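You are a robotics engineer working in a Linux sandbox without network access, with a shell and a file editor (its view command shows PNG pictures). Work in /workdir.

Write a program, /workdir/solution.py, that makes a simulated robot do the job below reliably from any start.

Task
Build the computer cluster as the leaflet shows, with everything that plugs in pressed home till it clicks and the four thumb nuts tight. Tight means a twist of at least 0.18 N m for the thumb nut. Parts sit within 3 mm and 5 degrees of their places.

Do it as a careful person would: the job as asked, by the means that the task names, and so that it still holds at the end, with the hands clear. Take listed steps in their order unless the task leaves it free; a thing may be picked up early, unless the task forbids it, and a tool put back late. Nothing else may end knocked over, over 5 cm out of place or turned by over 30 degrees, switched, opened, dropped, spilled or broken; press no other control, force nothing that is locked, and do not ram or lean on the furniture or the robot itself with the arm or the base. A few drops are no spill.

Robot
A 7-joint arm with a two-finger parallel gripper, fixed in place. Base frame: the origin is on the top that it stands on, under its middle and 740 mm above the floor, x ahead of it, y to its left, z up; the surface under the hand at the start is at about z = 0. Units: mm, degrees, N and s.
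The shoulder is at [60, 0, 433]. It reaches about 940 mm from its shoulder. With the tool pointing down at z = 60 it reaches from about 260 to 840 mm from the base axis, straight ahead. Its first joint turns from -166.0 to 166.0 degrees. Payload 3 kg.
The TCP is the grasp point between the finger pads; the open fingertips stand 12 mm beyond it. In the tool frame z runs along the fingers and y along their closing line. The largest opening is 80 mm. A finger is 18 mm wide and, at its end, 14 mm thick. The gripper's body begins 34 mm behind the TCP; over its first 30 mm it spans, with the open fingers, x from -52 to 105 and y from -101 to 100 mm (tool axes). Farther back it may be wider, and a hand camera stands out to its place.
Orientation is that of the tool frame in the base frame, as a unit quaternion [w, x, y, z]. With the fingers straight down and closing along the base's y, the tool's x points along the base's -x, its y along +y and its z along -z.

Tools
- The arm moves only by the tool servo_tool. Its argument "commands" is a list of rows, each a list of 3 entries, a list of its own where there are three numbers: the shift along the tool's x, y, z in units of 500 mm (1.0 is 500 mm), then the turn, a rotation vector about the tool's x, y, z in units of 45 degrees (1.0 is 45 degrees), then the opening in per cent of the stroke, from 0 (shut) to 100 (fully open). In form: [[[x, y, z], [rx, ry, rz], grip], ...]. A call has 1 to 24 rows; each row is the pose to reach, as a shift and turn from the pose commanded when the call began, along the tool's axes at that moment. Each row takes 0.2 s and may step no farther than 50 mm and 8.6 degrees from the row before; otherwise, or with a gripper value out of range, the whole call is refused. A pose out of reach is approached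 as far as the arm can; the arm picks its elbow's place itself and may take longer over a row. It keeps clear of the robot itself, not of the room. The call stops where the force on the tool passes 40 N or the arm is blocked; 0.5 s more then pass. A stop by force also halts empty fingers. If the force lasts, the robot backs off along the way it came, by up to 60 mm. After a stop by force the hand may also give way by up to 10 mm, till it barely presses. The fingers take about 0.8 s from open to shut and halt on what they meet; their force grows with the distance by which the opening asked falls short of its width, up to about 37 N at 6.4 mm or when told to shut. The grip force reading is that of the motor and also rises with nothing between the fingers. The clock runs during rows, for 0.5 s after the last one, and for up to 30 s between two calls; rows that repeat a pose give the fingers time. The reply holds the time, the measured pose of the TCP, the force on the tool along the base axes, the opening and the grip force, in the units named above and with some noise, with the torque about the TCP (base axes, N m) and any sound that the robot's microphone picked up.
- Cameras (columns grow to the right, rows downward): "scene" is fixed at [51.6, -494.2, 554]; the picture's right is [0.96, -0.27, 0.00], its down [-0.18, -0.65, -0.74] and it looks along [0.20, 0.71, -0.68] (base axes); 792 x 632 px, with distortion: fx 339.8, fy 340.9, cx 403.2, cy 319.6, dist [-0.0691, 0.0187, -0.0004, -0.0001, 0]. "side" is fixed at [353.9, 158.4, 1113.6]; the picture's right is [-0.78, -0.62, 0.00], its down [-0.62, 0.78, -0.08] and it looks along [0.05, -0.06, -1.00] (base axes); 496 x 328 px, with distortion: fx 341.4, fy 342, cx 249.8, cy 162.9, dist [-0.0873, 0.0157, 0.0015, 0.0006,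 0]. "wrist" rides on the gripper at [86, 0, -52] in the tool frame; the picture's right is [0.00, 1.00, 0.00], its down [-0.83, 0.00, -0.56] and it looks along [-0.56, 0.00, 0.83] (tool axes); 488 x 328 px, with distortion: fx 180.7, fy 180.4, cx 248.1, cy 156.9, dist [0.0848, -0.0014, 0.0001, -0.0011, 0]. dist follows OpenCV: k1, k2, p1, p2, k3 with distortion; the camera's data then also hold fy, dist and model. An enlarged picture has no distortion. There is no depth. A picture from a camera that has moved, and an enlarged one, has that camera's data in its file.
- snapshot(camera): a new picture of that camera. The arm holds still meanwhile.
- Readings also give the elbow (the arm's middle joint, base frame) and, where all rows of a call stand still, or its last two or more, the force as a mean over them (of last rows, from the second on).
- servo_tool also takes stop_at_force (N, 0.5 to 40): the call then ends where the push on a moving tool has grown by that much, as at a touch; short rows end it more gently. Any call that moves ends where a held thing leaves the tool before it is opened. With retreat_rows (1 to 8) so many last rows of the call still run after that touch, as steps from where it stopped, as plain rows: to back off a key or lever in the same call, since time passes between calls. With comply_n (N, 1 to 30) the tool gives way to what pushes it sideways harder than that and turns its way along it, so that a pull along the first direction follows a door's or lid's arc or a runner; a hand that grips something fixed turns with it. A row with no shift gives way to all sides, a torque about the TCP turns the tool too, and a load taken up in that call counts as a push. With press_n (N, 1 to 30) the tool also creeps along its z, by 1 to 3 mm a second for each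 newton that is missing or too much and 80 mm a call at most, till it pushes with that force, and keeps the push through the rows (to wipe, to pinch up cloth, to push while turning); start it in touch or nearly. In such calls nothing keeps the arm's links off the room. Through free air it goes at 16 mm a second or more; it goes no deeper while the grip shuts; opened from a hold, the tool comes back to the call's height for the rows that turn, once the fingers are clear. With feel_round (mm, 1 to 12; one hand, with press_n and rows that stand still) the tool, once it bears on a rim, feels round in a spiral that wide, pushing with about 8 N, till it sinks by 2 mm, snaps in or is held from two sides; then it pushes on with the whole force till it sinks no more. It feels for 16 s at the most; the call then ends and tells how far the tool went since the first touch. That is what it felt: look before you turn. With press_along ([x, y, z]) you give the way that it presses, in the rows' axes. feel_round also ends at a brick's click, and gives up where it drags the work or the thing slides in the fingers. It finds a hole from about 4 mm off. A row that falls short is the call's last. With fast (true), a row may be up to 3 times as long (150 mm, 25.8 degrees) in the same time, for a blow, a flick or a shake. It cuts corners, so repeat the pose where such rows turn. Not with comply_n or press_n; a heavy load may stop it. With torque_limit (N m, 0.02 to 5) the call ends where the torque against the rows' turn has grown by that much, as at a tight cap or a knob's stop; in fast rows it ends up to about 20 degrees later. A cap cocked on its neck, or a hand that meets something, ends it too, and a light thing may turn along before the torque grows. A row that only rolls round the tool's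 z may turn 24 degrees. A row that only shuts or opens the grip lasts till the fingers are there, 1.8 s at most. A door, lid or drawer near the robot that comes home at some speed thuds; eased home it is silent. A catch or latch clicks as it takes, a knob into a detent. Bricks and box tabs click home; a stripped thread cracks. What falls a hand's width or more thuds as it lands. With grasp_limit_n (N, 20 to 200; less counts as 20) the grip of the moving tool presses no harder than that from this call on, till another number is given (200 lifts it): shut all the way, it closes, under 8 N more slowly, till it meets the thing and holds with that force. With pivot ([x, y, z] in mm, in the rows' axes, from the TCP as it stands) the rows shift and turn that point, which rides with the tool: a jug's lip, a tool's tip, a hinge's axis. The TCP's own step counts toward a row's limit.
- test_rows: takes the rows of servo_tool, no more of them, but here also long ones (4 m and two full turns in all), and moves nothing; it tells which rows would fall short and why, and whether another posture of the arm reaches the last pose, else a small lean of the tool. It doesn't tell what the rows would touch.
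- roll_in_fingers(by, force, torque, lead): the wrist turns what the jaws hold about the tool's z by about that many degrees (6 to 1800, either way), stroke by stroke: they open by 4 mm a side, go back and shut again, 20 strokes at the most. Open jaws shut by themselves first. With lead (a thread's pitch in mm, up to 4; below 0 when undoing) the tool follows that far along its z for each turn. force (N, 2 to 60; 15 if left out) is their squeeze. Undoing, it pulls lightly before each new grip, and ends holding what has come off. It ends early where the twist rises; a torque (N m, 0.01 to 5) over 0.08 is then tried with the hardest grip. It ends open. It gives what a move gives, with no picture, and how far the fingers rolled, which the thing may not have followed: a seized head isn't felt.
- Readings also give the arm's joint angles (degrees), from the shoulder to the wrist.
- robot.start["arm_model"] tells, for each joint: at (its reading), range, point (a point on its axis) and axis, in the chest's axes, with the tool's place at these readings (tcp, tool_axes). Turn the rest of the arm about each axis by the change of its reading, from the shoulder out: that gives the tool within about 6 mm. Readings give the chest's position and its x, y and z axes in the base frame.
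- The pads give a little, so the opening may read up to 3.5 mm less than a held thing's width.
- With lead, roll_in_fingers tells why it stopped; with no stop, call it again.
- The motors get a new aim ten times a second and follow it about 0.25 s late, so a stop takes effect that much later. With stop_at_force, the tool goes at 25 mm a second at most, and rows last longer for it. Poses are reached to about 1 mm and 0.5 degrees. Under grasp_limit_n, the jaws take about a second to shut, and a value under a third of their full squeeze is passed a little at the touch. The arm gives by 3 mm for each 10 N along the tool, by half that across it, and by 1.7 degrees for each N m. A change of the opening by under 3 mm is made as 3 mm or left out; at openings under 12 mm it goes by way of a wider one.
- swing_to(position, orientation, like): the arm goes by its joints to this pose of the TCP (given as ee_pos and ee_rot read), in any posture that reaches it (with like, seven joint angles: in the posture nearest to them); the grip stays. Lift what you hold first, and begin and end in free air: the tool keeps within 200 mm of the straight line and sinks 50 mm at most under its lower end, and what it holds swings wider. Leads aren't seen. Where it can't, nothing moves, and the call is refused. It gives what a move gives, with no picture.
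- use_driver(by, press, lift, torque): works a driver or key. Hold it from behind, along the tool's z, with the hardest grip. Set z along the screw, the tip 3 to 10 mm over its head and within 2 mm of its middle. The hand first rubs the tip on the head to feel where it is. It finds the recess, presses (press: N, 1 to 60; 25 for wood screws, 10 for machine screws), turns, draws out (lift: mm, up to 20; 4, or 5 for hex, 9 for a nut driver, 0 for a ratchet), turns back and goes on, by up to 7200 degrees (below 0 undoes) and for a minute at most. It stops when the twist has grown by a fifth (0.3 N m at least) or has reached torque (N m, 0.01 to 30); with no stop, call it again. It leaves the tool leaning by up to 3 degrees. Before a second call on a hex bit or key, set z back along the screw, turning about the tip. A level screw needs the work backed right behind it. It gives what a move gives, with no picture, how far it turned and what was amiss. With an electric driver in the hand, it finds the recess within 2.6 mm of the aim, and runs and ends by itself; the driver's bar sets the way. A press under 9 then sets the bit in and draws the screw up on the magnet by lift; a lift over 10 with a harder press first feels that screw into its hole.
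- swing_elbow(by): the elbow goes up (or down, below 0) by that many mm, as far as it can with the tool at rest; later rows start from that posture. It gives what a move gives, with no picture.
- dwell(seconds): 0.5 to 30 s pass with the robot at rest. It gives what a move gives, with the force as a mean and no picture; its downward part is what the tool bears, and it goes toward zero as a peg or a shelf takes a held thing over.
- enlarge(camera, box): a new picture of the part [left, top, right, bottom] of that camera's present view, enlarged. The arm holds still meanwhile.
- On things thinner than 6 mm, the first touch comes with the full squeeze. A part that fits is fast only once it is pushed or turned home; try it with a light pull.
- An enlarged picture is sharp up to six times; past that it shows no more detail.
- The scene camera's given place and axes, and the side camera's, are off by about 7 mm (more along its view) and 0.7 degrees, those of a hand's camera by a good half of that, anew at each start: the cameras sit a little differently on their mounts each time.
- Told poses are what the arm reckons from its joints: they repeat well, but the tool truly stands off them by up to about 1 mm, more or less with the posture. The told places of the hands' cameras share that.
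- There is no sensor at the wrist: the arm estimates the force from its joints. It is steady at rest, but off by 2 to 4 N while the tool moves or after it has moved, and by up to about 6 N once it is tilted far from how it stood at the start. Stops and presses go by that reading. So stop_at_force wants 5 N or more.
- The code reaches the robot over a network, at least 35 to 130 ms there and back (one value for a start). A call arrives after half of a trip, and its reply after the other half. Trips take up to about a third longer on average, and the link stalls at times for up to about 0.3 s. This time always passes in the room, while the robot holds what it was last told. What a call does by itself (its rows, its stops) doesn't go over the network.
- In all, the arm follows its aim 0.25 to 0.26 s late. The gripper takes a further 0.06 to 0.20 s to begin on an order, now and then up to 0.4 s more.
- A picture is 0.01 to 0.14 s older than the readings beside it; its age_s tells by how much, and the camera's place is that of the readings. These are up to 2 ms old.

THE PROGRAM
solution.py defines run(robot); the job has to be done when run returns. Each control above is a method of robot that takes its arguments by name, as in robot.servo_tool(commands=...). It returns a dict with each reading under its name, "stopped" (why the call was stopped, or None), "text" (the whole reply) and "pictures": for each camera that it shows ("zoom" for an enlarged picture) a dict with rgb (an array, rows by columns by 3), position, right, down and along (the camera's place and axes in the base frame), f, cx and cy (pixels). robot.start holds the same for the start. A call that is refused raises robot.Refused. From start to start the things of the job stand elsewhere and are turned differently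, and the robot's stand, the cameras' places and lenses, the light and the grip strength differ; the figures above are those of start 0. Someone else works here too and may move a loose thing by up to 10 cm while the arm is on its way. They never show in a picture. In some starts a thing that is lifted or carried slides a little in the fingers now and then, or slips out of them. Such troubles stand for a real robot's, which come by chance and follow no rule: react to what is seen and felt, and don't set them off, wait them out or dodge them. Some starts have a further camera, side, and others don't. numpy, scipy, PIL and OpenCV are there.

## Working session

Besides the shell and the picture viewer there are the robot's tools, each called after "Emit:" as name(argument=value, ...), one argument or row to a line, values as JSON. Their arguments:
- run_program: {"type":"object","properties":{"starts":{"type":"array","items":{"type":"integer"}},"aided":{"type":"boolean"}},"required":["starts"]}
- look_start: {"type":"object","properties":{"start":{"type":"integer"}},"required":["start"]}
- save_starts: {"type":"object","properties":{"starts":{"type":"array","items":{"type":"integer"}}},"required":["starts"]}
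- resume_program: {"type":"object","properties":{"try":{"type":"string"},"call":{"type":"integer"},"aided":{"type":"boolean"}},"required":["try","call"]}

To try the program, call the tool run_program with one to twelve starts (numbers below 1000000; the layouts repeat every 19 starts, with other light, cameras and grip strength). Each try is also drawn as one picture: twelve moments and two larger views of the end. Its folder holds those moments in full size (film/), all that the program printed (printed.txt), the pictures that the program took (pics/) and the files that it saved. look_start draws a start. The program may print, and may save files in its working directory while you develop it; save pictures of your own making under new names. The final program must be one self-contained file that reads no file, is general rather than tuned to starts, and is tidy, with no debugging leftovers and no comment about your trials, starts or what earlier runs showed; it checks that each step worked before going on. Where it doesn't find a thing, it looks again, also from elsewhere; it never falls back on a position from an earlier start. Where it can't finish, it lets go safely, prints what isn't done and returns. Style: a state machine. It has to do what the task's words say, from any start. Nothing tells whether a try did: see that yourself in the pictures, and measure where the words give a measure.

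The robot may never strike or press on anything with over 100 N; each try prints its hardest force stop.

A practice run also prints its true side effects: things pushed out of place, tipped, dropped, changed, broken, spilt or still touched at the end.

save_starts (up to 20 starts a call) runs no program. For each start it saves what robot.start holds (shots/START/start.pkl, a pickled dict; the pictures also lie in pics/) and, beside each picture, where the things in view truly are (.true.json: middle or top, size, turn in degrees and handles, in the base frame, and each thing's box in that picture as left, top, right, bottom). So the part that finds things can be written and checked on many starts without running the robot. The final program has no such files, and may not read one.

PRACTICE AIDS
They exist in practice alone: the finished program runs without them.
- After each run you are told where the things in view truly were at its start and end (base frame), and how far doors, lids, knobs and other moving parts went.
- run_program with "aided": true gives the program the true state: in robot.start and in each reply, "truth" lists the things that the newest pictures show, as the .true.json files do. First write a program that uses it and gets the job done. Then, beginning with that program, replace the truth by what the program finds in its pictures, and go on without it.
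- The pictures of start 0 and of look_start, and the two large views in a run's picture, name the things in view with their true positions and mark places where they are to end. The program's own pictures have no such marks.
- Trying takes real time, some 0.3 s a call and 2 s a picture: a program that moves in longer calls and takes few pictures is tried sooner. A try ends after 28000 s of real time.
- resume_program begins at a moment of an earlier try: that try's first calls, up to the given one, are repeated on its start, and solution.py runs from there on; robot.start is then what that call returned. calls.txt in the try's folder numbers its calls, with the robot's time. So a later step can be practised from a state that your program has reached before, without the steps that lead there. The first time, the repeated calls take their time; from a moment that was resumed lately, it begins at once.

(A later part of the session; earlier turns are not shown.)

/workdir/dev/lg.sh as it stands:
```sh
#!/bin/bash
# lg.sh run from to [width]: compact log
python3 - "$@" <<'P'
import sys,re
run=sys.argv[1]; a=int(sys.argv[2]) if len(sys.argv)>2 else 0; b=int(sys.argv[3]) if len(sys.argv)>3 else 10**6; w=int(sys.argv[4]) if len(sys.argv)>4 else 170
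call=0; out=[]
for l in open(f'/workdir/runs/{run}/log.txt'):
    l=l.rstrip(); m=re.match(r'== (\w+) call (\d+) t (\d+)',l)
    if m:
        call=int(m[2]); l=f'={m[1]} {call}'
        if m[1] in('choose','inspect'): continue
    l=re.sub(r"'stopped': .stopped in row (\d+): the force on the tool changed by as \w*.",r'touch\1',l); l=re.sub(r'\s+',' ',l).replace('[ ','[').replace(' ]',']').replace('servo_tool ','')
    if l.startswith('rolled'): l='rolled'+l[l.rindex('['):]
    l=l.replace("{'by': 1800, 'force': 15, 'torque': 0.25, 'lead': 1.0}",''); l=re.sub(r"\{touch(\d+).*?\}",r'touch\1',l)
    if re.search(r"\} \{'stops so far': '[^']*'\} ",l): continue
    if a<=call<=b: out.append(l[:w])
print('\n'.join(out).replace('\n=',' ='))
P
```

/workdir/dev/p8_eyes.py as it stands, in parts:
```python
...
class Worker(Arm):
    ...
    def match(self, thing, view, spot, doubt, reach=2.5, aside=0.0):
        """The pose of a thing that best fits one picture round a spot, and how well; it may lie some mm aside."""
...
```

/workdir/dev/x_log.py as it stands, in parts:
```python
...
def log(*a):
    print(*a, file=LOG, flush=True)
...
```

```bash
cd /workdir/runs; grep -h REFUSED 023*/log.txt | sed -E "s/.*\] ([a-zA-Z].*)$/\1/" | sed -E 's/[0-9.]+/N/g' | sort | uniq -c; grep -h REFUSED 023*/log.txt | sed -E "s/'orientation[^]]*\], //; s/\.([0-9])[0-9]+/.\1/g; s/ +/ /g; s/\] [a-zA-Z].{12}.*$//" | cut -c1-210 | awk 'NR%3==0'; free -m
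```

```text
     47 it found no way there; nothing moved
 REFUSED 649 swing_to {'position': [303.5, 96.0, 159.1], 'like': [53.5, 18.5, -43.7, 153.5, -134.1, -17.9, -33.2]} from [ 46.5 28.5 -17.2 135.9 -73. 3.1 -77.5
 REFUSED 1089 swing_to {'position': [332.5, 288.6, 132.3], 'like': [8.4, 40.8, 43.6, 125.1, 136.9, -29.0, -96.1]} from [ 29.6 40.5 24.8 122.4 53.1 -4.5 -96.2
 REFUSED 1300 swing_to {'position': [245.5, 101.7, 135.5], 'like': [32.1, 14.7, -20.5, 162.7, -128.8, -6.4, -38.8]} from [ 32.6 12. -6.3 157.3 -53.9 6. -55.5
 REFUSED 1498 swing_to {'position': [259.6, 67.0, 134.3], 'like': [-1.3, 6.3, 0.9, 170.0, -51.0, 0.1, -129.6]} from [ 11.7 15.2 0.5 156.3 -40.1 6.1 -82. 
 REFUSED 376 swing_to {'position': [375.8, -5.0, 124.2], 'like': [35.9, 34.1, -48.7, 147.1, -108.0, -26.3, -77.6]} from [ 29.9 26. -12.4 143.4 -51.8 6.9 -26.2
 REFUSED 1316 swing_to {'position': [258.8, -33.1, 134.0], 'like': [15.3, 20.2, -38.1, 160.4, -129.5, -13.4, -71.7]} from [ 21.7 24. -12.7 148.3 -69. 3.7 -108.6
 REFUSED 1641 swing_to {'position': [428.9, -91.2, 109.6], 'like': [20.8, 39.9, -43.7, 134.1, -115.0, -25.4, -81.0]} from [ -37.7 25.6 12.1 148. -35.6 13.5 -182.2
 REFUSED 1764 swing_to {'position': [351.2, 64.3, 160.3], 'like': [-18.7, 22.5, 41.3, 146.2, 136.6, -21.7, 62.2]} from [ -22. 10.3 -20.5 152.8 111.3 9.9 -179.2
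 REFUSED 197 swing_to {'position': [374.2, 110.9, 478.0], 'like': [-15.0, -46.9, 27.9, 148.1, 20.6, 76.1, 60.4]} from [-22.6 -44.1 16.8 148.5 12.2 74.3 68.7
 REFUSED 637 swing_to {'position': [303.1, 78.3, 123.9], 'like': [9.6, 20.8, 21.4, 154.2, 129.4, -9.7, -100.4]} from [ 23.3 11. 7.9 158.3 53.7 3.8 -67.4
 REFUSED 1418 swing_to {'position': [456.9, -65.3, 190.7], 'like': [35.5, 31.4, -52.2, 130.0, -137.9, -29.0, 41.3]} from [ -5.5 32. -24.8 133.6 -74.6 -9.1 -40.9
 REFUSED 1795 swing_to {'position': [334.6, -50.8, 156.5], 'like': [18.5, 20.5, -39.6, 149.4, -137.0, -19.3, -30.8]} from [ 4.9 31.7 -35.9 142.1 -86.5 -11.9 2.6
 REFUSED 800 swing_to {'position': [247.8, 82.5, 165.6], 'like': [56.1, 14.7, -46.6, 160.1, -139.8, -18.2, -29.6]} from [ 59.9 22.5 -28.4 151.3 -62.5 -6.6 5.7
 REFUSED 1219 swing_to {'position': [298.7, -28.6, 178.1], 'like': [37.0, 14.4, -56.0, 157.0, -139.2, -19.1, 32.2]} from [ -7.8 23.2 -24.2 146.5 -78.1 -3.5 -43.4
 REFUSED 1418 swing_to {'position': [444.8, 149.1, 162.8], 'like': [43.9, 23.6, -36.6, 143.9, -96.8, -17.1, -91.8]} from [ 13.8 18.5 -25.2 144.9 -46.1 2.2 -57.7
               total        used        free      shared  buff/cache   available
Mem:            3984         405        3394          13         460        3579
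Swap:              0           0           0
```

```bash
cd /workdir/dev; ./lg.sh 023_start1 1735 1780 150; echo; ./lg.sh 023_start12 1395 1560 150; echo;  ./lg.sh 023_start9 370 385 150
```

```text
=insert 1737
 ! 1741 {'stop_at_force': 6} touch23 [-5.0, 1.0, -0.3]
 standoff [0.89 0.21 7.5 -0.1 0.21 -0.01] [-5.0, 1.0, -0.3]
 ! 1742 {'press_n': 10, 'feel_round': 3, 'press_along': [0.09223876291897525, 0.0009226532601292411, 0.99573649090819]} {'stopped': 'stopped in row 4:
felt [-0.8, 0.7, 0.0]
 standoff [1.74 0.04 -0.41 -0.05 0.47 -0.12] [0.1, -1.9, 1.0] =release 1742
opened [-2.23 0.18 0.7] [-0.7, -1.3, 0.6]
 travel 15 2
 travel 0 2
[312] close spacer [182.58 183.46 29.52] 0.8 moved [2.19 34.63] up [-0. -0. 1. -0.48] =pick 1754
PICK spacer 2.8 w15 tcp[0 0 56] -> goal 5° [183. 183. -0.] 5° [334. 251. 18.]
 travel 0 3
[313] glance spacer 0.66 [0.22 0.43 -0.04] [0.04 0.01 0.14]
at grip [-0.23 -0.68 0.64 -0.07 -0.2 0.02]
[314] note spacer 0.05 [-0. 0. -0. -0. -0. -0.] 13.6 =lift 1767
[315] load spacer 0.13 [0. 0. 0.] 13.6 SLID
[316] note spacer 0.74 [-0.32 -0.19 -0.27 -0.23 -0.83 -0.01] 13.6 =replan 1770
REPLAN spacer 4.4 w15 tcp[0 0 56] -> table 6° [150. 500. 0.] =bring 1770
 travel 0 None
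FAULT the arm did not get through =recover 1770
[317] load spacer 0.94 [0. 0. 0.] 13.6 =replan 1771
REPLAN spacer 4.4 w15 tcp[0 0 56] -> table 6° [150. 500. 0.] =bring 1771
 travel 0 None
FAULT the arm did not get through =recover 1771
[318] load spacer 0.94 [0. 0. 0.] 13.6 =replan 1772
REPLAN spacer 4.4 w15 tcp[0 0 56] -> table 6° [150. 500. 0.] =bring 1772
 travel 0 None
FAULT the arm did not get through =recover 1772
[319] load spacer 0.94 [0. 0. 0.] 13.6 =replan 1773
REPLAN spacer 4.4 w15 tcp[0 0 56] -> table 6° [150. 500. 0.] =bring 1773
 travel 0 None
FAULT the arm did not get through =recover 1773
[320] load spacer 0.94 [0. 0. 0.] 13.6 =replan 1774
REPLAN spacer 0.9 w15 tcp[0 0 56] -> table 6° [150. 500. 0.] =bring 1774
 travel 0 None
FAULT the arm did not get through =recover 1774
EARLY STOP

=lift 1401
[261] load power 0.98 [-0. 0. 0.] 37.4
[262] note power 0.77 [-0.26 0.1 0.03 -0.11 1.05 0.01] 37.4 =bring 1404
 travel 0 6
 REFUSED 1408 swing_to {'position': [473.784, -363.34, 95.25], 'orientation': [0.252, 0.697, 0.631, -0.232], 'like': [6.293, 51.495, -46.444, 122.097, =align 1411
[263] load power 0.9 [0. 0. 0.] 37.4
[264] glance power tray 0.59 [0.15 -0.73 0.55] [-0.01 -0.01 -0.05]
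[265] load power 0.87 [0. -0. -0.] 37.4
[266] glance power tray 0.63 [-0.1 0.49 0.52] [-0.01 -0.01 -0.07] =insert 1423
 standoff [0.19 -0.45 0.07 -0.1 -0.16 -0.06] [-1.0, 0.8, -1.4]
 standoff [0.19 -0.45 0.07 -0.1 -0.16 -0.06] [-1.0, 0.8, -1.4]
[267] load power 0.67 [1.52 -1.45 -11.6] 37.4 SLID =release 1429
opened [1.71 0.41 -1.55] [-1.1, 1.0, -0.6]
[268] glance power 0.55 [0.32 0.15 -0.28] [-0.02 -1.12 -0.69] =pick 1433
PICK power 2.8 w38 tcp[-5 0 30] -> goal 1° [422. -326. 14.] 0° [298. -34. 27.]
 travel 0 2
[269] glance power 0.35 [0.05 0.55 -0.17] [-0.03 0.24 -0.5]
at grip [0.1 0.11 -0.46 -0.05 0.03 -0.13]
[270] note power 0.36 [0.05 0.01 0.07 -0.02 -0.13 0.01] 37.4 =lift 1445
[271] load power 0.95 [0. 0. -0.] 37.4
[272] note power 0.6 [-0.32 -0.05 0.01 0.39 -2.13 -0.26] 37.4 =bring 1448
 travel 30 3 =align 1452
[273] load power 0.88 [-0. 0. -0.] 37.4
[274] glance board 0.72 [0.14 0.3 -0.05] [0.05 0. -0.18]
[275] load power 0.87 [0. 0. 0.] 37.4
[276] glance board 0.79 [-0.24 -0.04 -0.06] [0.06 -0. -0.11] =insert 1464
 ! 1468 {'stop_at_force': 6} touch4 [-0.2, 0.7, -1.8]
 standoff [-0.84 0.5 5.14 0.35 0.11 -0.46] [-0.2, 0.7, -1.8]
 ! 1469 {'press_n': 28, 'feel_round': 3, 'press_along': [-0.046514641675116784, -0.006380250262051045, 0.9988972322098209]} {'stopped': 'stopped in ro
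felt [-0.2, 9.0, -4.6]
 standoff [-7.89 -0.06 0.58 -0.4 -3.21 0.18] [-0.1, 2.2, 1.6]
 standoff [-8.75 -0.02 -1.71 -0.32 -3.29 0.18] [-0.3, 6.1, 24.7]
FAULT the power did not go in =recover 1472
[277] load power 0.72 [-3.35 -1.47 23.57] 37.4 SLID =replan 1475
REPLAN power 3.1 w38 tcp[-2 0 28] -> holder -21° [421. -326. 17.] =bring 1475
 travel 0 None
FAULT the arm did not get through =recover 1475
[278] load power 0.72 [-0. 0. 0.] 37.4 =replan 1476
REPLAN power 3.1 w38 tcp[-2 0 28] -> holder -21° [421. -326. 17.] =bring 1476
 travel 0 None
FAULT the arm did not get through =recover 1476
[279] load power 0.73 [-0. 0. 0.] 37.4 =replan 1477
REPLAN power 3.1 w38 tcp[-2 0 28] -> holder -21° [421. -326. 17.] =bring 1477
 travel 0 None
FAULT the arm did not get through =recover 1477
[280] load power 0.72 [-0. 0. 0.] 37.4 =replan 1478
REPLAN power 3.2 w38 tcp[-2 0 28] -> holder -21° [421. -326. 17.] =bring 1478
 travel 0 None
FAULT the arm did not get through =recover 1478
[281] load power 0.72 [0. 0. 0.] 37.4 =replan 1479
REPLAN power 3.5 w38 tcp[-2 0 28] -> holder -21° [421. -326. 17.] =bring 1479
 travel 0 None
FAULT the arm did not get through =recover 1479
[282] load power 0.73 [0. 0. 0.] 37.4 =replan 1480
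REPLAN power 3.5 w38 tcp[-2 0 28] -> holder -21° [421. -326. 17.] =bring 1480
 travel 0 None
FAULT the arm did not get through =recover 1480
[283] load power 0.73 [0. -0. 0.] 37.4 =replan 1481
REPLAN power 12.4 w38 tcp[-2 0 28] -> table 0° [171. 500. 6.] =bring 1481
 travel 0 2
[284] load power 0.61 [0.5 0.43 -0.27] 37.4 =put_down 1485 =release 1487
opened [-0.43 -0.35 -0.25] [-1.2, 2.4, -1.8]
 travel 0 1
 travel 0 1
[285] close power [179.04 497.35 10.37] 0.67 moved [5.7 68.56] up [1. -0.01 0.01 10.25] =pick 1495
PICK power 6.0 w38 tcp[9 0 27] -> holder 50° [169. 497. 10.] -40° [421. -326. 17.]
 travel 0 1
[286] glance power 0.62 [0.21 -0.25 -0.46] [-0.02 -0.06 0.02]
at grip [0.03 -0.28 0.06 0.07 -0. -0.12]
[287] note power 0.59 [0.01 -0.01 0.06 0. 0.06 -0.] 37.4 =lift 1506
[288] load power 0.96 [0. 0. 0.] 37.4
[289] note power 0.81 [-0.64 0.09 0.49 -0.02 1.03 -0.2] 37.4 =bring 1509
 travel 0 4 =align 1513
[290] load power 0.89 [0. 0. 0.] 37.4
[291] glance power tray 0.68 [0.13 0.56 -0.09] [-0.01 -0.02 0.07]
[292] load power 0.86 [0. 0. 0.] 37.4
[293] glance power tray 0.69 [-0.02 -0.06 0.12] [-0. -0.01 -0.02] =insert 1525
 standoff [-0.39 0.01 -0.3 0.33 -0.14 -0.28] [-0.7, 1.2, -2.4]
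 standoff [-0.39 0.01 -0.3 0.33 -0.14 -0.28] [-0.7, 1.2, -2.4]
[294] load power 0.64 [0.53 -0.33 -4.6] 37.4 SLID =release 1531
opened [0.34 0.19 0.16] [-0.5, 1.2, -2.3]
[295] glance power 0.62 [-0.24 -0.2 -0.41] [-0.33 -1.19 0.04] =pick 1535
PICK power 4.0 w38 tcp[-5 0 30] -> goal -1° [421. -326. 14.] -0° [298. -33. 27.]
 travel 0 2
[296] glance power 0.6 [-0.23 0.42 0.12] [0.05 0.15 -0.9]
at grip [-0.3 0.13 0.32 -0.08 -0.13 -0.4]
[297] note power 0.48 [-0. -0. 0. -0.02 -0.06 0.01] 37.4 =lift 1547
[298] load power 0.92 [0. -0. 0.] 37.4
[299] note power 0.6 [-0.26 -0.08 -0.4 -0.01 1.85 0.09] 37.4 =bring 1550
 travel 30 3
 REFUSED 1551 swing_to {'position': [297.863, -28.373, 177.47], 'orientation': [0.012, 0.707, 0.707, -0.012], 'like': [-42.623, 13.003, 49.3, 157.169, =align 1555
[300] load power 0.89 [-0. -0. -0.] 37.4
[301] glance board 0.82 [-0.37 -0.49 0.42] [0.02 0. 0.07]
[302] load power 0.57 [-0. 0. 0.] 37.4
[303] glance board 0.61 [0.52 1.2 0.22] [-0.02 -0.01 0.86]

 travel 0 2
 travel 0 2
[50] close red [524.65 309.24 8.25] 0.79 moved [1.73 0.79] up [1. 0.01 0.01 3.9] =pick 378
PICK red 6.6 w44 tcp[17 0 27] -> holder 50° [513. 296. 4.] -40° [429. 397. 17.]
 travel 0 None
FAULT the arm did not get through =recover 379
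 travel 0 2
 travel 0 2
[51] close red [524.58 309.34 8.76] 0.76 moved [0.54 0.86] up [1. 0.01 0.01 4.38]
```

```bash
cd /workdir/dev; cat t_k.py; python3 t_k.py 023_start12 3 266 267 268 269 272 275 276 277 300
```

```text
from devlib import *
run=sys.argv[1]; ims=[]
for n in sys.argv[2:]:
    raw=n.endswith('r'); n=int(n.rstrip('r'))
    vs,fitted,room=kept(run,n)
    for v in vs:
        im=draw(v,[] if raw else [(MODELS[k],at) for k,at in fitted],s=1.3,gain=float(os.environ.get("G",1))); cv2.putText(im,str(n),(5,20),0,.7,(0,255,255),2); ims.append(cv2.resize(im,(634,426)))
while len(ims)%2: ims.append(ims[0]*0)
cv2.imwrite('/workdir/pics/k.png',np.vstack([np.hstack(ims[i:i+2]) for i in range(0,len(ims),2)]))
```

View /workdir/pics/k.png

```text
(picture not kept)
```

```bash
cd /workdir/dev; sed -n '/^# ---.*things\|^CARD_COLOURS/,$p' p1_models.py | head -130
```

```text
CARD_COLOURS = ("red", "yellow", "blue", "purple")
STUDS = lattice([-101.0, 101.0], [-51.0, 51.0])
BOARD_SEAT, STUD_TOP, BOARD_TOP, SOCKET_TOP, HOLDER_TOP, DECK_TOP = 16.0, 90.0, 1.6, 11.6, 14.0, 3.0
CARD_SOCKETS = {colour: (-72.0 + 40 * k, 22.0) for k, colour in enumerate(CARD_COLOURS)}
DRIVE_SOCKETS = [(x, -36.0) for x, _ in CARD_SOCKETS.values()]
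POWER_SOCKET, FUSE_SOCKET = (83.0, 14.0), (83.0, -26.0)
CARD_HOLDERS = [(x, 26.2) for x in (-72.0, -24.0, 24.0, 72.0)]
DRIVE_HOLDERS = [(x, -38.0) for x, _ in CARD_HOLDERS]
POWER_HOLDER, FUSE_HOLDER = (94.0, 24.0), (94.0, -30.0)


def card_model(colour):
    """Like all plug-in parts it stands along z with its tab below z = 0. Its fins face +x."""
    fins = [Solid(12.2, about(y, 1.9), (0, 35.8), colour) for y in (-10.6, 0, 10.6)]
    return Model([Solid((0.75, 12.2), (-22.1, 22.1), (0, 35.8), colour), Solid((-0.75, 0.75), (-28, 28), (0, 42), colour),
                  Solid((-0.75, 0.75), (-22.3, 22.3), (-7, 0), "brass"),
                  Solid((-3.7, -0.75), (-20, 20), (4, 23), edges=False)] + fins, 5)


def board_model():
    top = (BOARD_TOP, SOCKET_TOP)
    solids = [Solid((-111, 111), (-61, 61), (0, BOARD_TOP), "green", corner=5)]
    solids += [cylinder(x, y, 6.6, BOARD_TOP) for x, y in STUDS]
    for colour, (x, y) in CARD_SOCKETS.items():
        solids += slotted(x, y, (13.2, 54), (3.8, 46.5), top, colour)
    for x, y in DRIVE_SOCKETS:
        solids += slotted(x, y, (10.8, 30), (5.3, 22.4), top, "black")
    solids += slotted(*POWER_SOCKET, (14.2, 36.2), (5.5, 27.5), top, "pale")
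    return Model(solids + slotted(*FUSE_SOCKET, (10.2, 24.2), (3.5, 17.7), top, "orange"), 8)


def card_tray_model():
    solids = [Solid((-98.3, 98.3), (-61, 61), (1.5, 3.5), "dark", corner=6)]
    for card, drive in zip(CARD_HOLDERS, DRIVE_HOLDERS):
        solids += slotted(*card, (30, 62), (3.1, 46.8), (3.5, HOLDER_TOP), "dark")
        solids += slotted(*drive, (20, 36), (4.2, 21.7), (3.5, HOLDER_TOP), "dark")
    return Model(solids, 8)


def power_tray_model():
    solids = [Solid((-116.3, 116.3), (-55.2, 55.2), (1.5, 3.5), "dark", corner=6)]
    solids += slotted(*POWER_HOLDER, (26, 44), (5.4, 27.8), (3.5, HOLDER_TOP), "dark")
    solids += slotted(*FUSE_HOLDER, (14, 26), (2.2, 18), (3.5, HOLDER_TOP), "dark")
    return Model(solids + [cylinder(x, 28, 5.6, (3.5, 17.5)) for x in (-94, -48, -2, 44)], 6)


def base_model():
    solids = [Solid((-117.6, 117.6), (-67.8, 67.8), (0.5, 9.5), "steel", corner=8)]
    for x, y in STUDS:
        solids += [cylinder(x, y, 12.7, (9.5, BOARD_SEAT)), cylinder(x, y, 5.4, (BOARD_SEAT, 76)),
                   cylinder(x, y, 6, (76, 87.7)), cylinder(x, y, 3.5, (87.7, STUD_TOP))]
    return Model(solids, 6)


def deck_model():
    solids = [Solid((-7, 7), (-32, 32), (DECK_TOP, 23), "black", corner=4),
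              Solid((-111, 111), (-61, 61), (0, DECK_TOP), "pale", corner=6)]
    solids += [Solid(about(x, 50), (-25, 25), (DECK_TOP, 13), "grille", corner=4) for x in (-54.5, 54.5)]
    return Model(solids + [cylinder(x, y, 6.6, DECK_TOP) for x, y in STUDS], 8)


def leaflet_model():
    """An A3 sheet; y runs up from the middle of its lower edge."""
    cells = [Solid((x, x + 101), (93, 268), 0, corner=3) for x in (-202, -101, 0, 101)]
    drawings = [Solid(about(x, 46), about(y, 16), 0, "green", edges=False) for x, y in ((-48, 222), (52, 208), (153, 208))]
    prop = [Solid((-190, 190), (0.65 * depth, 297 - 1.55 * depth), (-depth, -2), edges=False) for depth in (40, 80, 120)]
    return Model([Solid((-210, 210), (0, 297), (-2, 0)), *prop, Solid((-202, 202), (8, 181), 0), *cells, *drawings,
                  Solid((39, 158), (13, 84), 0), *(cylinder(x, y, 10, 0, "brass") for x, y in lattice([47, 150], [20, 77]))], 12)


MODELS = {
    **{colour: card_model(colour) for colour in CARD_COLOURS},
    "drive": Model([Solid((-5.1, 5.1), (-14.8, 14.8), (0, 36.1), "pale", bevel=0.8),
                    Solid((-1.1, 1.1), (-10.2, 10.2), (-6, 0), "black", bevel=0.4), Solid(5.1, (-12.05, 12.05), (12.1, 28.2)),
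                    Solid(5.1, (-10, 10), (14.5, 25.5), "print", edges=False)], 3.5),
    "power": Model([Solid((-10, 10), (-19, 19), (0, 26.5), "pale", bevel=1.2),
                    *(Solid((-1.6, 1.6), y, (-5.7, 0), "black", bevel=0.3) for y in ((-13.4, 3.8), (6.6, 13.4))),
                    Solid((-5, 5), (4, 14), 26.5, "green"), Solid(10, (-12, 12), (7, 19), "print", edges=False)], 3.5),
    "fuse": Model([Solid((-3.4, 3.4), (-9.2, 9.2), (0, 13), "orange"), Solid((-0.5, 0.5), (-8.2, 8.2), (-6, 0), "pale")], 2),
    "spacer": Model([cylinder(0, 0, 15, (0, 60), "black")], 3),
    "nut": Model([cylinder(0, 0, 25.4, (5, 16), "brass"), cylinder(0, 0, 14, (0, 5), edges=False),
                  cylinder(0, 0, 6.4, 16)], 4),
    "board": board_model(), "deck": deck_model(), "base": base_model(),
    "card tray": card_tray_model(), "power tray": power_tray_model(), "leaflet": leaflet_model(),
    "stand": Model([Solid((-180, 147), (-127, 217), (68, 100)), Solid((-200, -180), (-127, 217), (100, 900))], 12),
}
```

```bash
cd /workdir/dev; cat > t_ins.py <<'E'
import re,sys,glob
rows=[]
for f in sorted(glob.glob(f'/workdir/runs/{sys.argv[1]}*/log.txt')):
    cur=None; name=''
    for l in open(f):
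        if l.startswith(('PICK','REPLAN')): w=l.split(); name=w[1]+' '+re.search(r'w\d+ tcp\[.*?\] -> \w+',l)[0]+' '+re.findall(r'-?\d+°',l)[-1]
        m=re.match(r'== (\w+) call (\d+)',l)
        if m:
            if cur: rows.append(cur); cur=None
            if m[1]=='insert': cur=[name.split()[0].replace('red','card').replace('yellow','card').replace('blue','card').replace('purple','card'),re.sub(r' +',' ',name),f.split('/')[3][9:],m[2]]
        elif cur:
            if 'standoff' in l:
                v=[float(x) for x in re.findall(r'-?\d+\.\d*',l)]; s=f'({v[0]:.1f} {v[1]:.1f} {v[2]:.1f})'
                if s!=cur[-1]: cur.append(s)
            if 'touch' in l or 'changed by' in l and 'stop_at' in l: cur.append('T')
            if l.startswith('felt'): cur.append('F')
            if 'heard' in l: cur.append(re.search(r"heard': '([^']*)",l)[1].upper())
            if 'FAULT' in l: cur.append('FAULT')
            if 'SLID' in l: cur.append('slid'+re.sub(r' +',' ',re.search(r'\[[^\]]*\]',l[5:])[0]))
for r in sorted(rows,key=lambda r:(r[0],'goal' in r[1])):
    if len(sys.argv)<3 or re.search(sys.argv[2],' '.join(r)): print(*r[1:])
E
python3 t_ins.py 023 'goal'
```

```text
board w13 tcp[ 8 4 19] -> goal 0° 1 169 (0.7 -0.3 0.5)
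board w13 tcp[ 8 4 16] -> goal 0° 12 178 (0.1 -0.7 0.3)
board w13 tcp[ 8 8 16] -> goal 0° 14 260 (0.1 -0.8 0.3)
board w13 tcp[ 8 4 16] -> goal 0° 4 295 (0.1 -0.3 0.2)
board w13 tcp[ 8 4 16] -> goal 0° 9 250 (0.0 0.5 0.6)
blue w13 tcp[ 6 0 40] -> goal -0° 1 378 T (0.2 0.4 6.4) T SNAP F
red w13 tcp[ 6 0 40] -> goal 0° 1 491 T (-0.0 0.4 3.2) SNAP
yellow w13 tcp[ 6 0 40] -> goal 0° 1 574 T (0.7 0.3 5.1) SNAP
purple w13 tcp[ 6 0 40] -> goal 0° 1 664 T (-0.5 -0.4 5.4) SNAP
blue w13 tcp[ 6 0 40] -> goal 0° 12 277 T (-0.2 -0.1 5.7) SNAP
purple w13 tcp[ 6 0 40] -> goal 0° 12 391 T (-0.7 -0.1 5.7) SNAP
yellow w13 tcp[ 6 0 40] -> goal -0° 12 477 T (-0.3 -0.4 4.1) SNAP
red w13 tcp[ 6 0 40] -> goal 0° 12 568 T (0.1 -0.3 5.2) SNAP
purple w13 tcp[ 5 0 44] -> goal 3° 14 364 T (0.4 -0.7 4.6) SNAP
red w13 tcp[ 6 0 40] -> goal 0° 14 456 T (0.4 0.2 4.9) SNAP
blue w13 tcp[ 6 0 40] -> goal 0° 14 566 T (0.3 -0.3 4.6) SNAP
yellow w13 tcp[ 6 0 40] -> goal 0° 14 651 T (0.3 -0.1 5.8) SNAP
red w13 tcp[ 6 0 40] -> goal -0° 4 392 T (0.2 0.3 4.0) SNAP
blue w13 tcp[ 6 0 40] -> goal -0° 4 502 T (-0.6 0.5 4.6) SNAP
yellow w13 tcp[ 6 1 43] -> goal 1° 4 620 T (-0.2 -0.4 5.3) SNAP
blue w13 tcp[ 6 0 40] -> goal 0° 9 363 T (-0.2 0.1 5.6) SNAP
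red w13 tcp[ 6 0 43] -> goal -3° 9 474 T (1.1 0.4 4.2) SNAP
purple w13 tcp[ 6 0 40] -> goal -0° 9 559 T (0.2 -0.1 5.4) SNAP
yellow w13 tcp[ 6 0 40] -> goal 0° 9 644 T (0.3 -0.2 5.8) SNAP
deck w14 tcp[ 0 0 19] -> goal 0° 12 1780 T (0.6 -0.4 10.6) FAULT
deck w14 tcp[ 0 0 19] -> goal 1° 12 1800 (0.8 0.9 0.2)
deck w14 tcp[ 0 0 19] -> goal 0° 14 1725 (-0.3 0.4 0.7)
deck w14 tcp[ 0 0 19] -> goal 0° 9 1526 (-0.7 0.4 0.8)
drive w10 tcp[ 0 0 35] -> goal 0° 1 777 T (-0.4 -0.1 3.7) SNAP
drive w10 tcp[ 0 -1 34] -> goal 2° 1 1115 T (0.8 -0.0 1.2) SNAP
drive w10 tcp[ 0 0 35] -> goal 0° 1 1198 T (0.4 -0.1 4.9) T SNAP F
drive w10 tcp[ 0 -1 37] -> goal -1° 1 1315 T (-0.1 0.0 1.9) SNAP
drive w10 tcp[ 0 0 31] -> goal 0° 12 657 T (0.4 0.4 4.4) SNAP
drive w10 tcp[ 0 0 32] -> goal -5° 12 993 (0.0 -0.4 1.1) SNAP
drive w10 tcp[ 0 0 35] -> goal 0° 12 1115 T (0.4 -1.2 0.6) SNAP
drive w10 tcp[ 0 0 35] -> goal 0° 12 1211 T (0.3 0.1 4.6) SNAP
drive w10 tcp[ 0 0 31] -> goal 0° 14 746 T (0.5 0.7 5.3) T SNAP F
drive w10 tcp[ 0 0 32] -> goal -5° 14 881 T (0.3 -0.5 2.8) SNAP
drive w10 tcp[ 0 0 32] -> goal -5° 14 975 T (-0.3 -0.2 2.0) SNAP
drive w10 tcp[ 0 0 38] -> goal 0° 14 1085 T (0.1 -0.0 0.9) SNAP
drive w10 tcp[ 0 0 32] -> goal -5° 9 730 T (0.6 -0.3 0.7) SNAP
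drive w10 tcp[ 0 0 32] -> goal -5° 9 816 T (0.9 -0.0 1.0) SNAP
drive w10 tcp[ 0 0 32] -> goal -5° 9 909 T (-0.1 -0.1 1.2) SNAP
drive w10 tcp[ 0 0 32] -> goal -5° 9 1021 T (-0.3 -0.5 4.0) SNAP
fuse w7 tcp[ 0 2 20] -> goal -5° 1 1516 T (0.3 -0.0 4.9) T SNAP F
fuse w7 tcp[ 0 0 21] -> goal -5° 12 1331 T (-0.4 -0.1 4.7) SNAP
fuse w7 tcp[ 0 -7 20] -> goal 10° 14 1344 T (0.5 -0.0 5.6) T SNAP F
fuse w7 tcp[ 0 0 21] -> goal -5° 9 1136 T (-0.1 0.4 5.5) T SNAP F
nut w25 tcp[ 0 0 17] -> goal 0° 12 1852 T (0.0 -0.5 6.7)
nut w25 tcp[ 0 0 17] -> goal 0° 14 1809 T (0.7 0.1 6.2)
nut w25 tcp[ 0 0 17] -> goal 0° 14 1901 T (0.1 0.1 6.2)
nut w25 tcp[ 0 0 17] -> goal -0° 9 1577 T (-0.6 0.5 5.9)
nut w25 tcp[ 0 0 17] -> goal -0° 9 1686 T (-0.3 0.2 6.3)
power w38 tcp[-5 0 30] -> goal 0° 1 1649 T (-0.5 -0.1 5.3) T SNAP F
power w38 tcp[-5 0 30] -> goal 0° 12 1464 T (-0.8 0.5 5.1) T F (-7.9 -0.1 0.6) (-8.8 -0.0 -1.7) FAULT
power w38 tcp[-5 0 30] -> goal -0° 12 1567 T (0.6 0.2 6.5) T SNAP F
power w38 tcp[-5 0 30] -> goal 0° 14 1434 T (0.1 0.2 6.0) T SNAP F
power w38 tcp[-6 0 31] -> goal 4° 9 1243 T (0.5 0.2 5.9) T SNAP F
spacer w15 tcp[ 0 0 49] -> goal 0° 1 1693 T (0.7 0.0 19.5) T F (1.0 -1.4 0.3)
spacer w15 tcp[-2 0 46] -> goal -5° 1 1737 T (0.9 0.2 7.5) T F (1.7 0.0 -0.4)
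spacer w15 tcp[ 0 0 49] -> goal 0° 12 1613 T (1.0 -0.2 54.2) T F (0.6 0.1 -0.7)
spacer w15 tcp[ 0 0 46] -> goal -5° 12 1657 (0.3 -0.4 -0.4)
spacer w15 tcp[ 0 0 49] -> goal -0° 12 1699 (0.4 0.2 -0.2)
spacer w15 tcp[ 0 0 46] -> goal 5° 12 1741 (0.7 0.5 0.5)
spacer w15 tcp[ 0 0 49] -> goal 0° 14 1475 T (0.4 0.0 24.8) T F (0.9 0.8 0.6)
spacer w15 tcp[ 0 0 46] -> goal -5° 14 1523 T (-0.2 0.0 0.4)
spacer w15 tcp[ 0 0 49] -> goal 0° 14 1599 (-0.1 0.4 1.0)
spacer w15 tcp[-6 0 59] -> goal 0° 14 1677 (0.2 -0.1 -0.1)
spacer w15 tcp[ 0 0 49] -> goal 0° 9 1286 T (-0.4 -0.1 30.2) T F (-0.9 0.9 -0.1)
spacer w15 tcp[ 0 0 46] -> goal -5° 9 1388 T (0.5 0.5 37.1) T F (1.0 0.1 -0.9)
spacer w15 tcp[ 0 0 49] -> goal -0° 9 1433 (0.3 0.5 -0.1)
spacer w15 tcp[-5 0 46] -> goal 5° 9 1477 T (-0.6 -1.4 71.7) T F (0.8 2.8 -0.5)
```

```bash
cd /workdir/dev; ./lg.sh 023_start12 800 925 130 | cut -c1-150; python3 t_k.py 023_start12 147 148 149 152 154 157 158 161; python3 -c "
import cv2; im=cv2.imread('/workdir/pics/k.png'); cv2.imwrite('/workdir/pics/k.png',cv2.resize(im,None,fx=.7,fy=.7,interpolation=cv2.INTER_AREA))"
```

```text
=pick 802
PICK drive 1.6 w10 tcp[0 0 35] -> goal 0° [362. 266. 14.] 0° [248. 83. 28.]
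 travel 0 2
[142] glance drive 0.8 [-0.69 0.43 -0.13] [-0.05 0.06 0.07]
at grip [0.21 0.49 -0.1 -0.02 0.17 0.24]
[143] note drive 0.71 [-0.01 -0.01 -0.01 0.02 -0.08 -0.01] 9.6 =lift 814
[144] load drive 0.77 [-0. 0. -0.] 9.6
[145] note drive 0.74 [-0.38 -0.06 0.37 0.04 0.17 -0.06] 9.6 =bring 817
 travel 15 3 =align 821
[146] load drive 0.85 [0. -0. 0.] 9.6
[147] glance board 0.7 [-0.34 -0.73 0.06] [0.01 -0.01 -0.25]
[148] load drive 0.67 [5.8 -5.02 -32.6] 9.6 SLID =replan 832
REPLAN drive 3.1 w10 tcp[0 -2 28] -> holder 33° [422. -327. 16.] =bring 832
 travel 0 4 =align 837
[149] load drive 0.71 [-0.72 1.4 14.47] 9.6 SLID =replan 842
REPLAN drive 2.8 w10 tcp[0 -1 29] -> holder 18° [422. -327. 16.] =bring 842
 travel 0 1 =align 843
[150] load drive 0.71 [0. 0. 0.] 9.6
[151] glance power tray 0.64 [-0.37 -0.26 0.15] [0.03 0.01 -0.04]
[152] load drive 0.65 [-0. 0. 0.] 9.6
[153] glance power tray 0.62 [0.24 0.26 0.1] [0.02 0.01 -0.07] =insert 855
 ! 859 {'stop_at_force': 6} touch3 [-0.6, 0.8, -1.0]
 standoff [1.11 0.07 6.3 0.14 -0.32 -0.24] [-0.6, 0.8, -1.0]
 ! 860 {'press_n': 10, 'feel_round': 3, 'press_along': [-0.3134325357376663, -0.0007120705051915944, 0.9496102034501569]} {'the to
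felt [1.7, 1.7, -1.9]
 standoff [2.13 -1.56 4.31 0.48 -0.07 1.78] [-1.8, -1.1, 3.9]
[154] load drive 0.72 [0.4 2.97 12.9] 9.6 SLID
FAULT the drive did not go in =recover 863
[155] load drive 0.74 [0.4 2.3 3.93] 9.6 SLID =replan 865
REPLAN drive 1.5 w10 tcp[0 -3 35] -> goal 1° [248. 82. 28.] =bring 865
 travel 15 3 =align 869
[156] load drive 0.78 [0. 0. 0.] 9.6
[157] glance board 0.66 [-0.38 0.22 0.03] [0.04 -0.01 -0.02]
[158] load drive 0.67 [8.35 -10.92 -29.27] 9.6 SLID =replan 880
REPLAN drive 3.3 w10 tcp[0 -4 21] -> holder 31° [422. -327. 16.] =bring 880
 travel 0 4 =align 885
[159] load drive 0.65 [-0. 0. 0.] 9.6
[160] glance power tray 0.58 [-0.88 1.3 -0.15] [0.01 -0. -0.3]
 ! 892 {'stop_at_force': 10} touch3 [0.1, -0.5, -1.2]
[161] load drive 0.64 [0.13 3.48 11.6] 9.6 SLID =replan 894
REPLAN drive 2.8 w10 tcp[0 -5 24] -> holder 19° [421. -326. 16.] =bring 894
 travel 0 1 =align 896
[162] load drive 0.68 [0. -0. 0.] 9.6
[163] glance power tray 0.61 [-0.13 0.07 -0.18] [0.01 -0. -0.11]
 ! 903 {'stop_at_force': 10} touch3 [0.8, -0.1, -1.1]
[164] load drive 0.73 [-1.8 6.4 25.63] 9.6 SLID =replan 905
REPLAN drive 3.4 w10 tcp[0 -3 30] -> holder -6° [421. -326. 16.] =bring 905
 travel 0 1 =align 907
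[165] load drive 0.62 [-0.3 1.8 4.07] 9.6 SLID =replan 912
REPLAN drive 3.0 w10 tcp[0 -2 32] -> holder -10° [421. -326. 16.] =bring 912
 travel 0 1 =align 913
[166] load drive 0.67 [-1.4 1.83 3.13] 9.6 SLID =replan 918 =put_down 918
 ! 920 {'stop_at_force': 6} touch2 [-0.7, -0.4, -1.1] =release 920
opened [-1.04 0.32 -7.15] [-0.4, -0.6, -1.7]
 travel 0 1
 travel 0 1
[167] close drive [420.92 -325.96 28.49] 0.35 moved [0.61 2.41] up [0. 0.01 1. 13.44]
```

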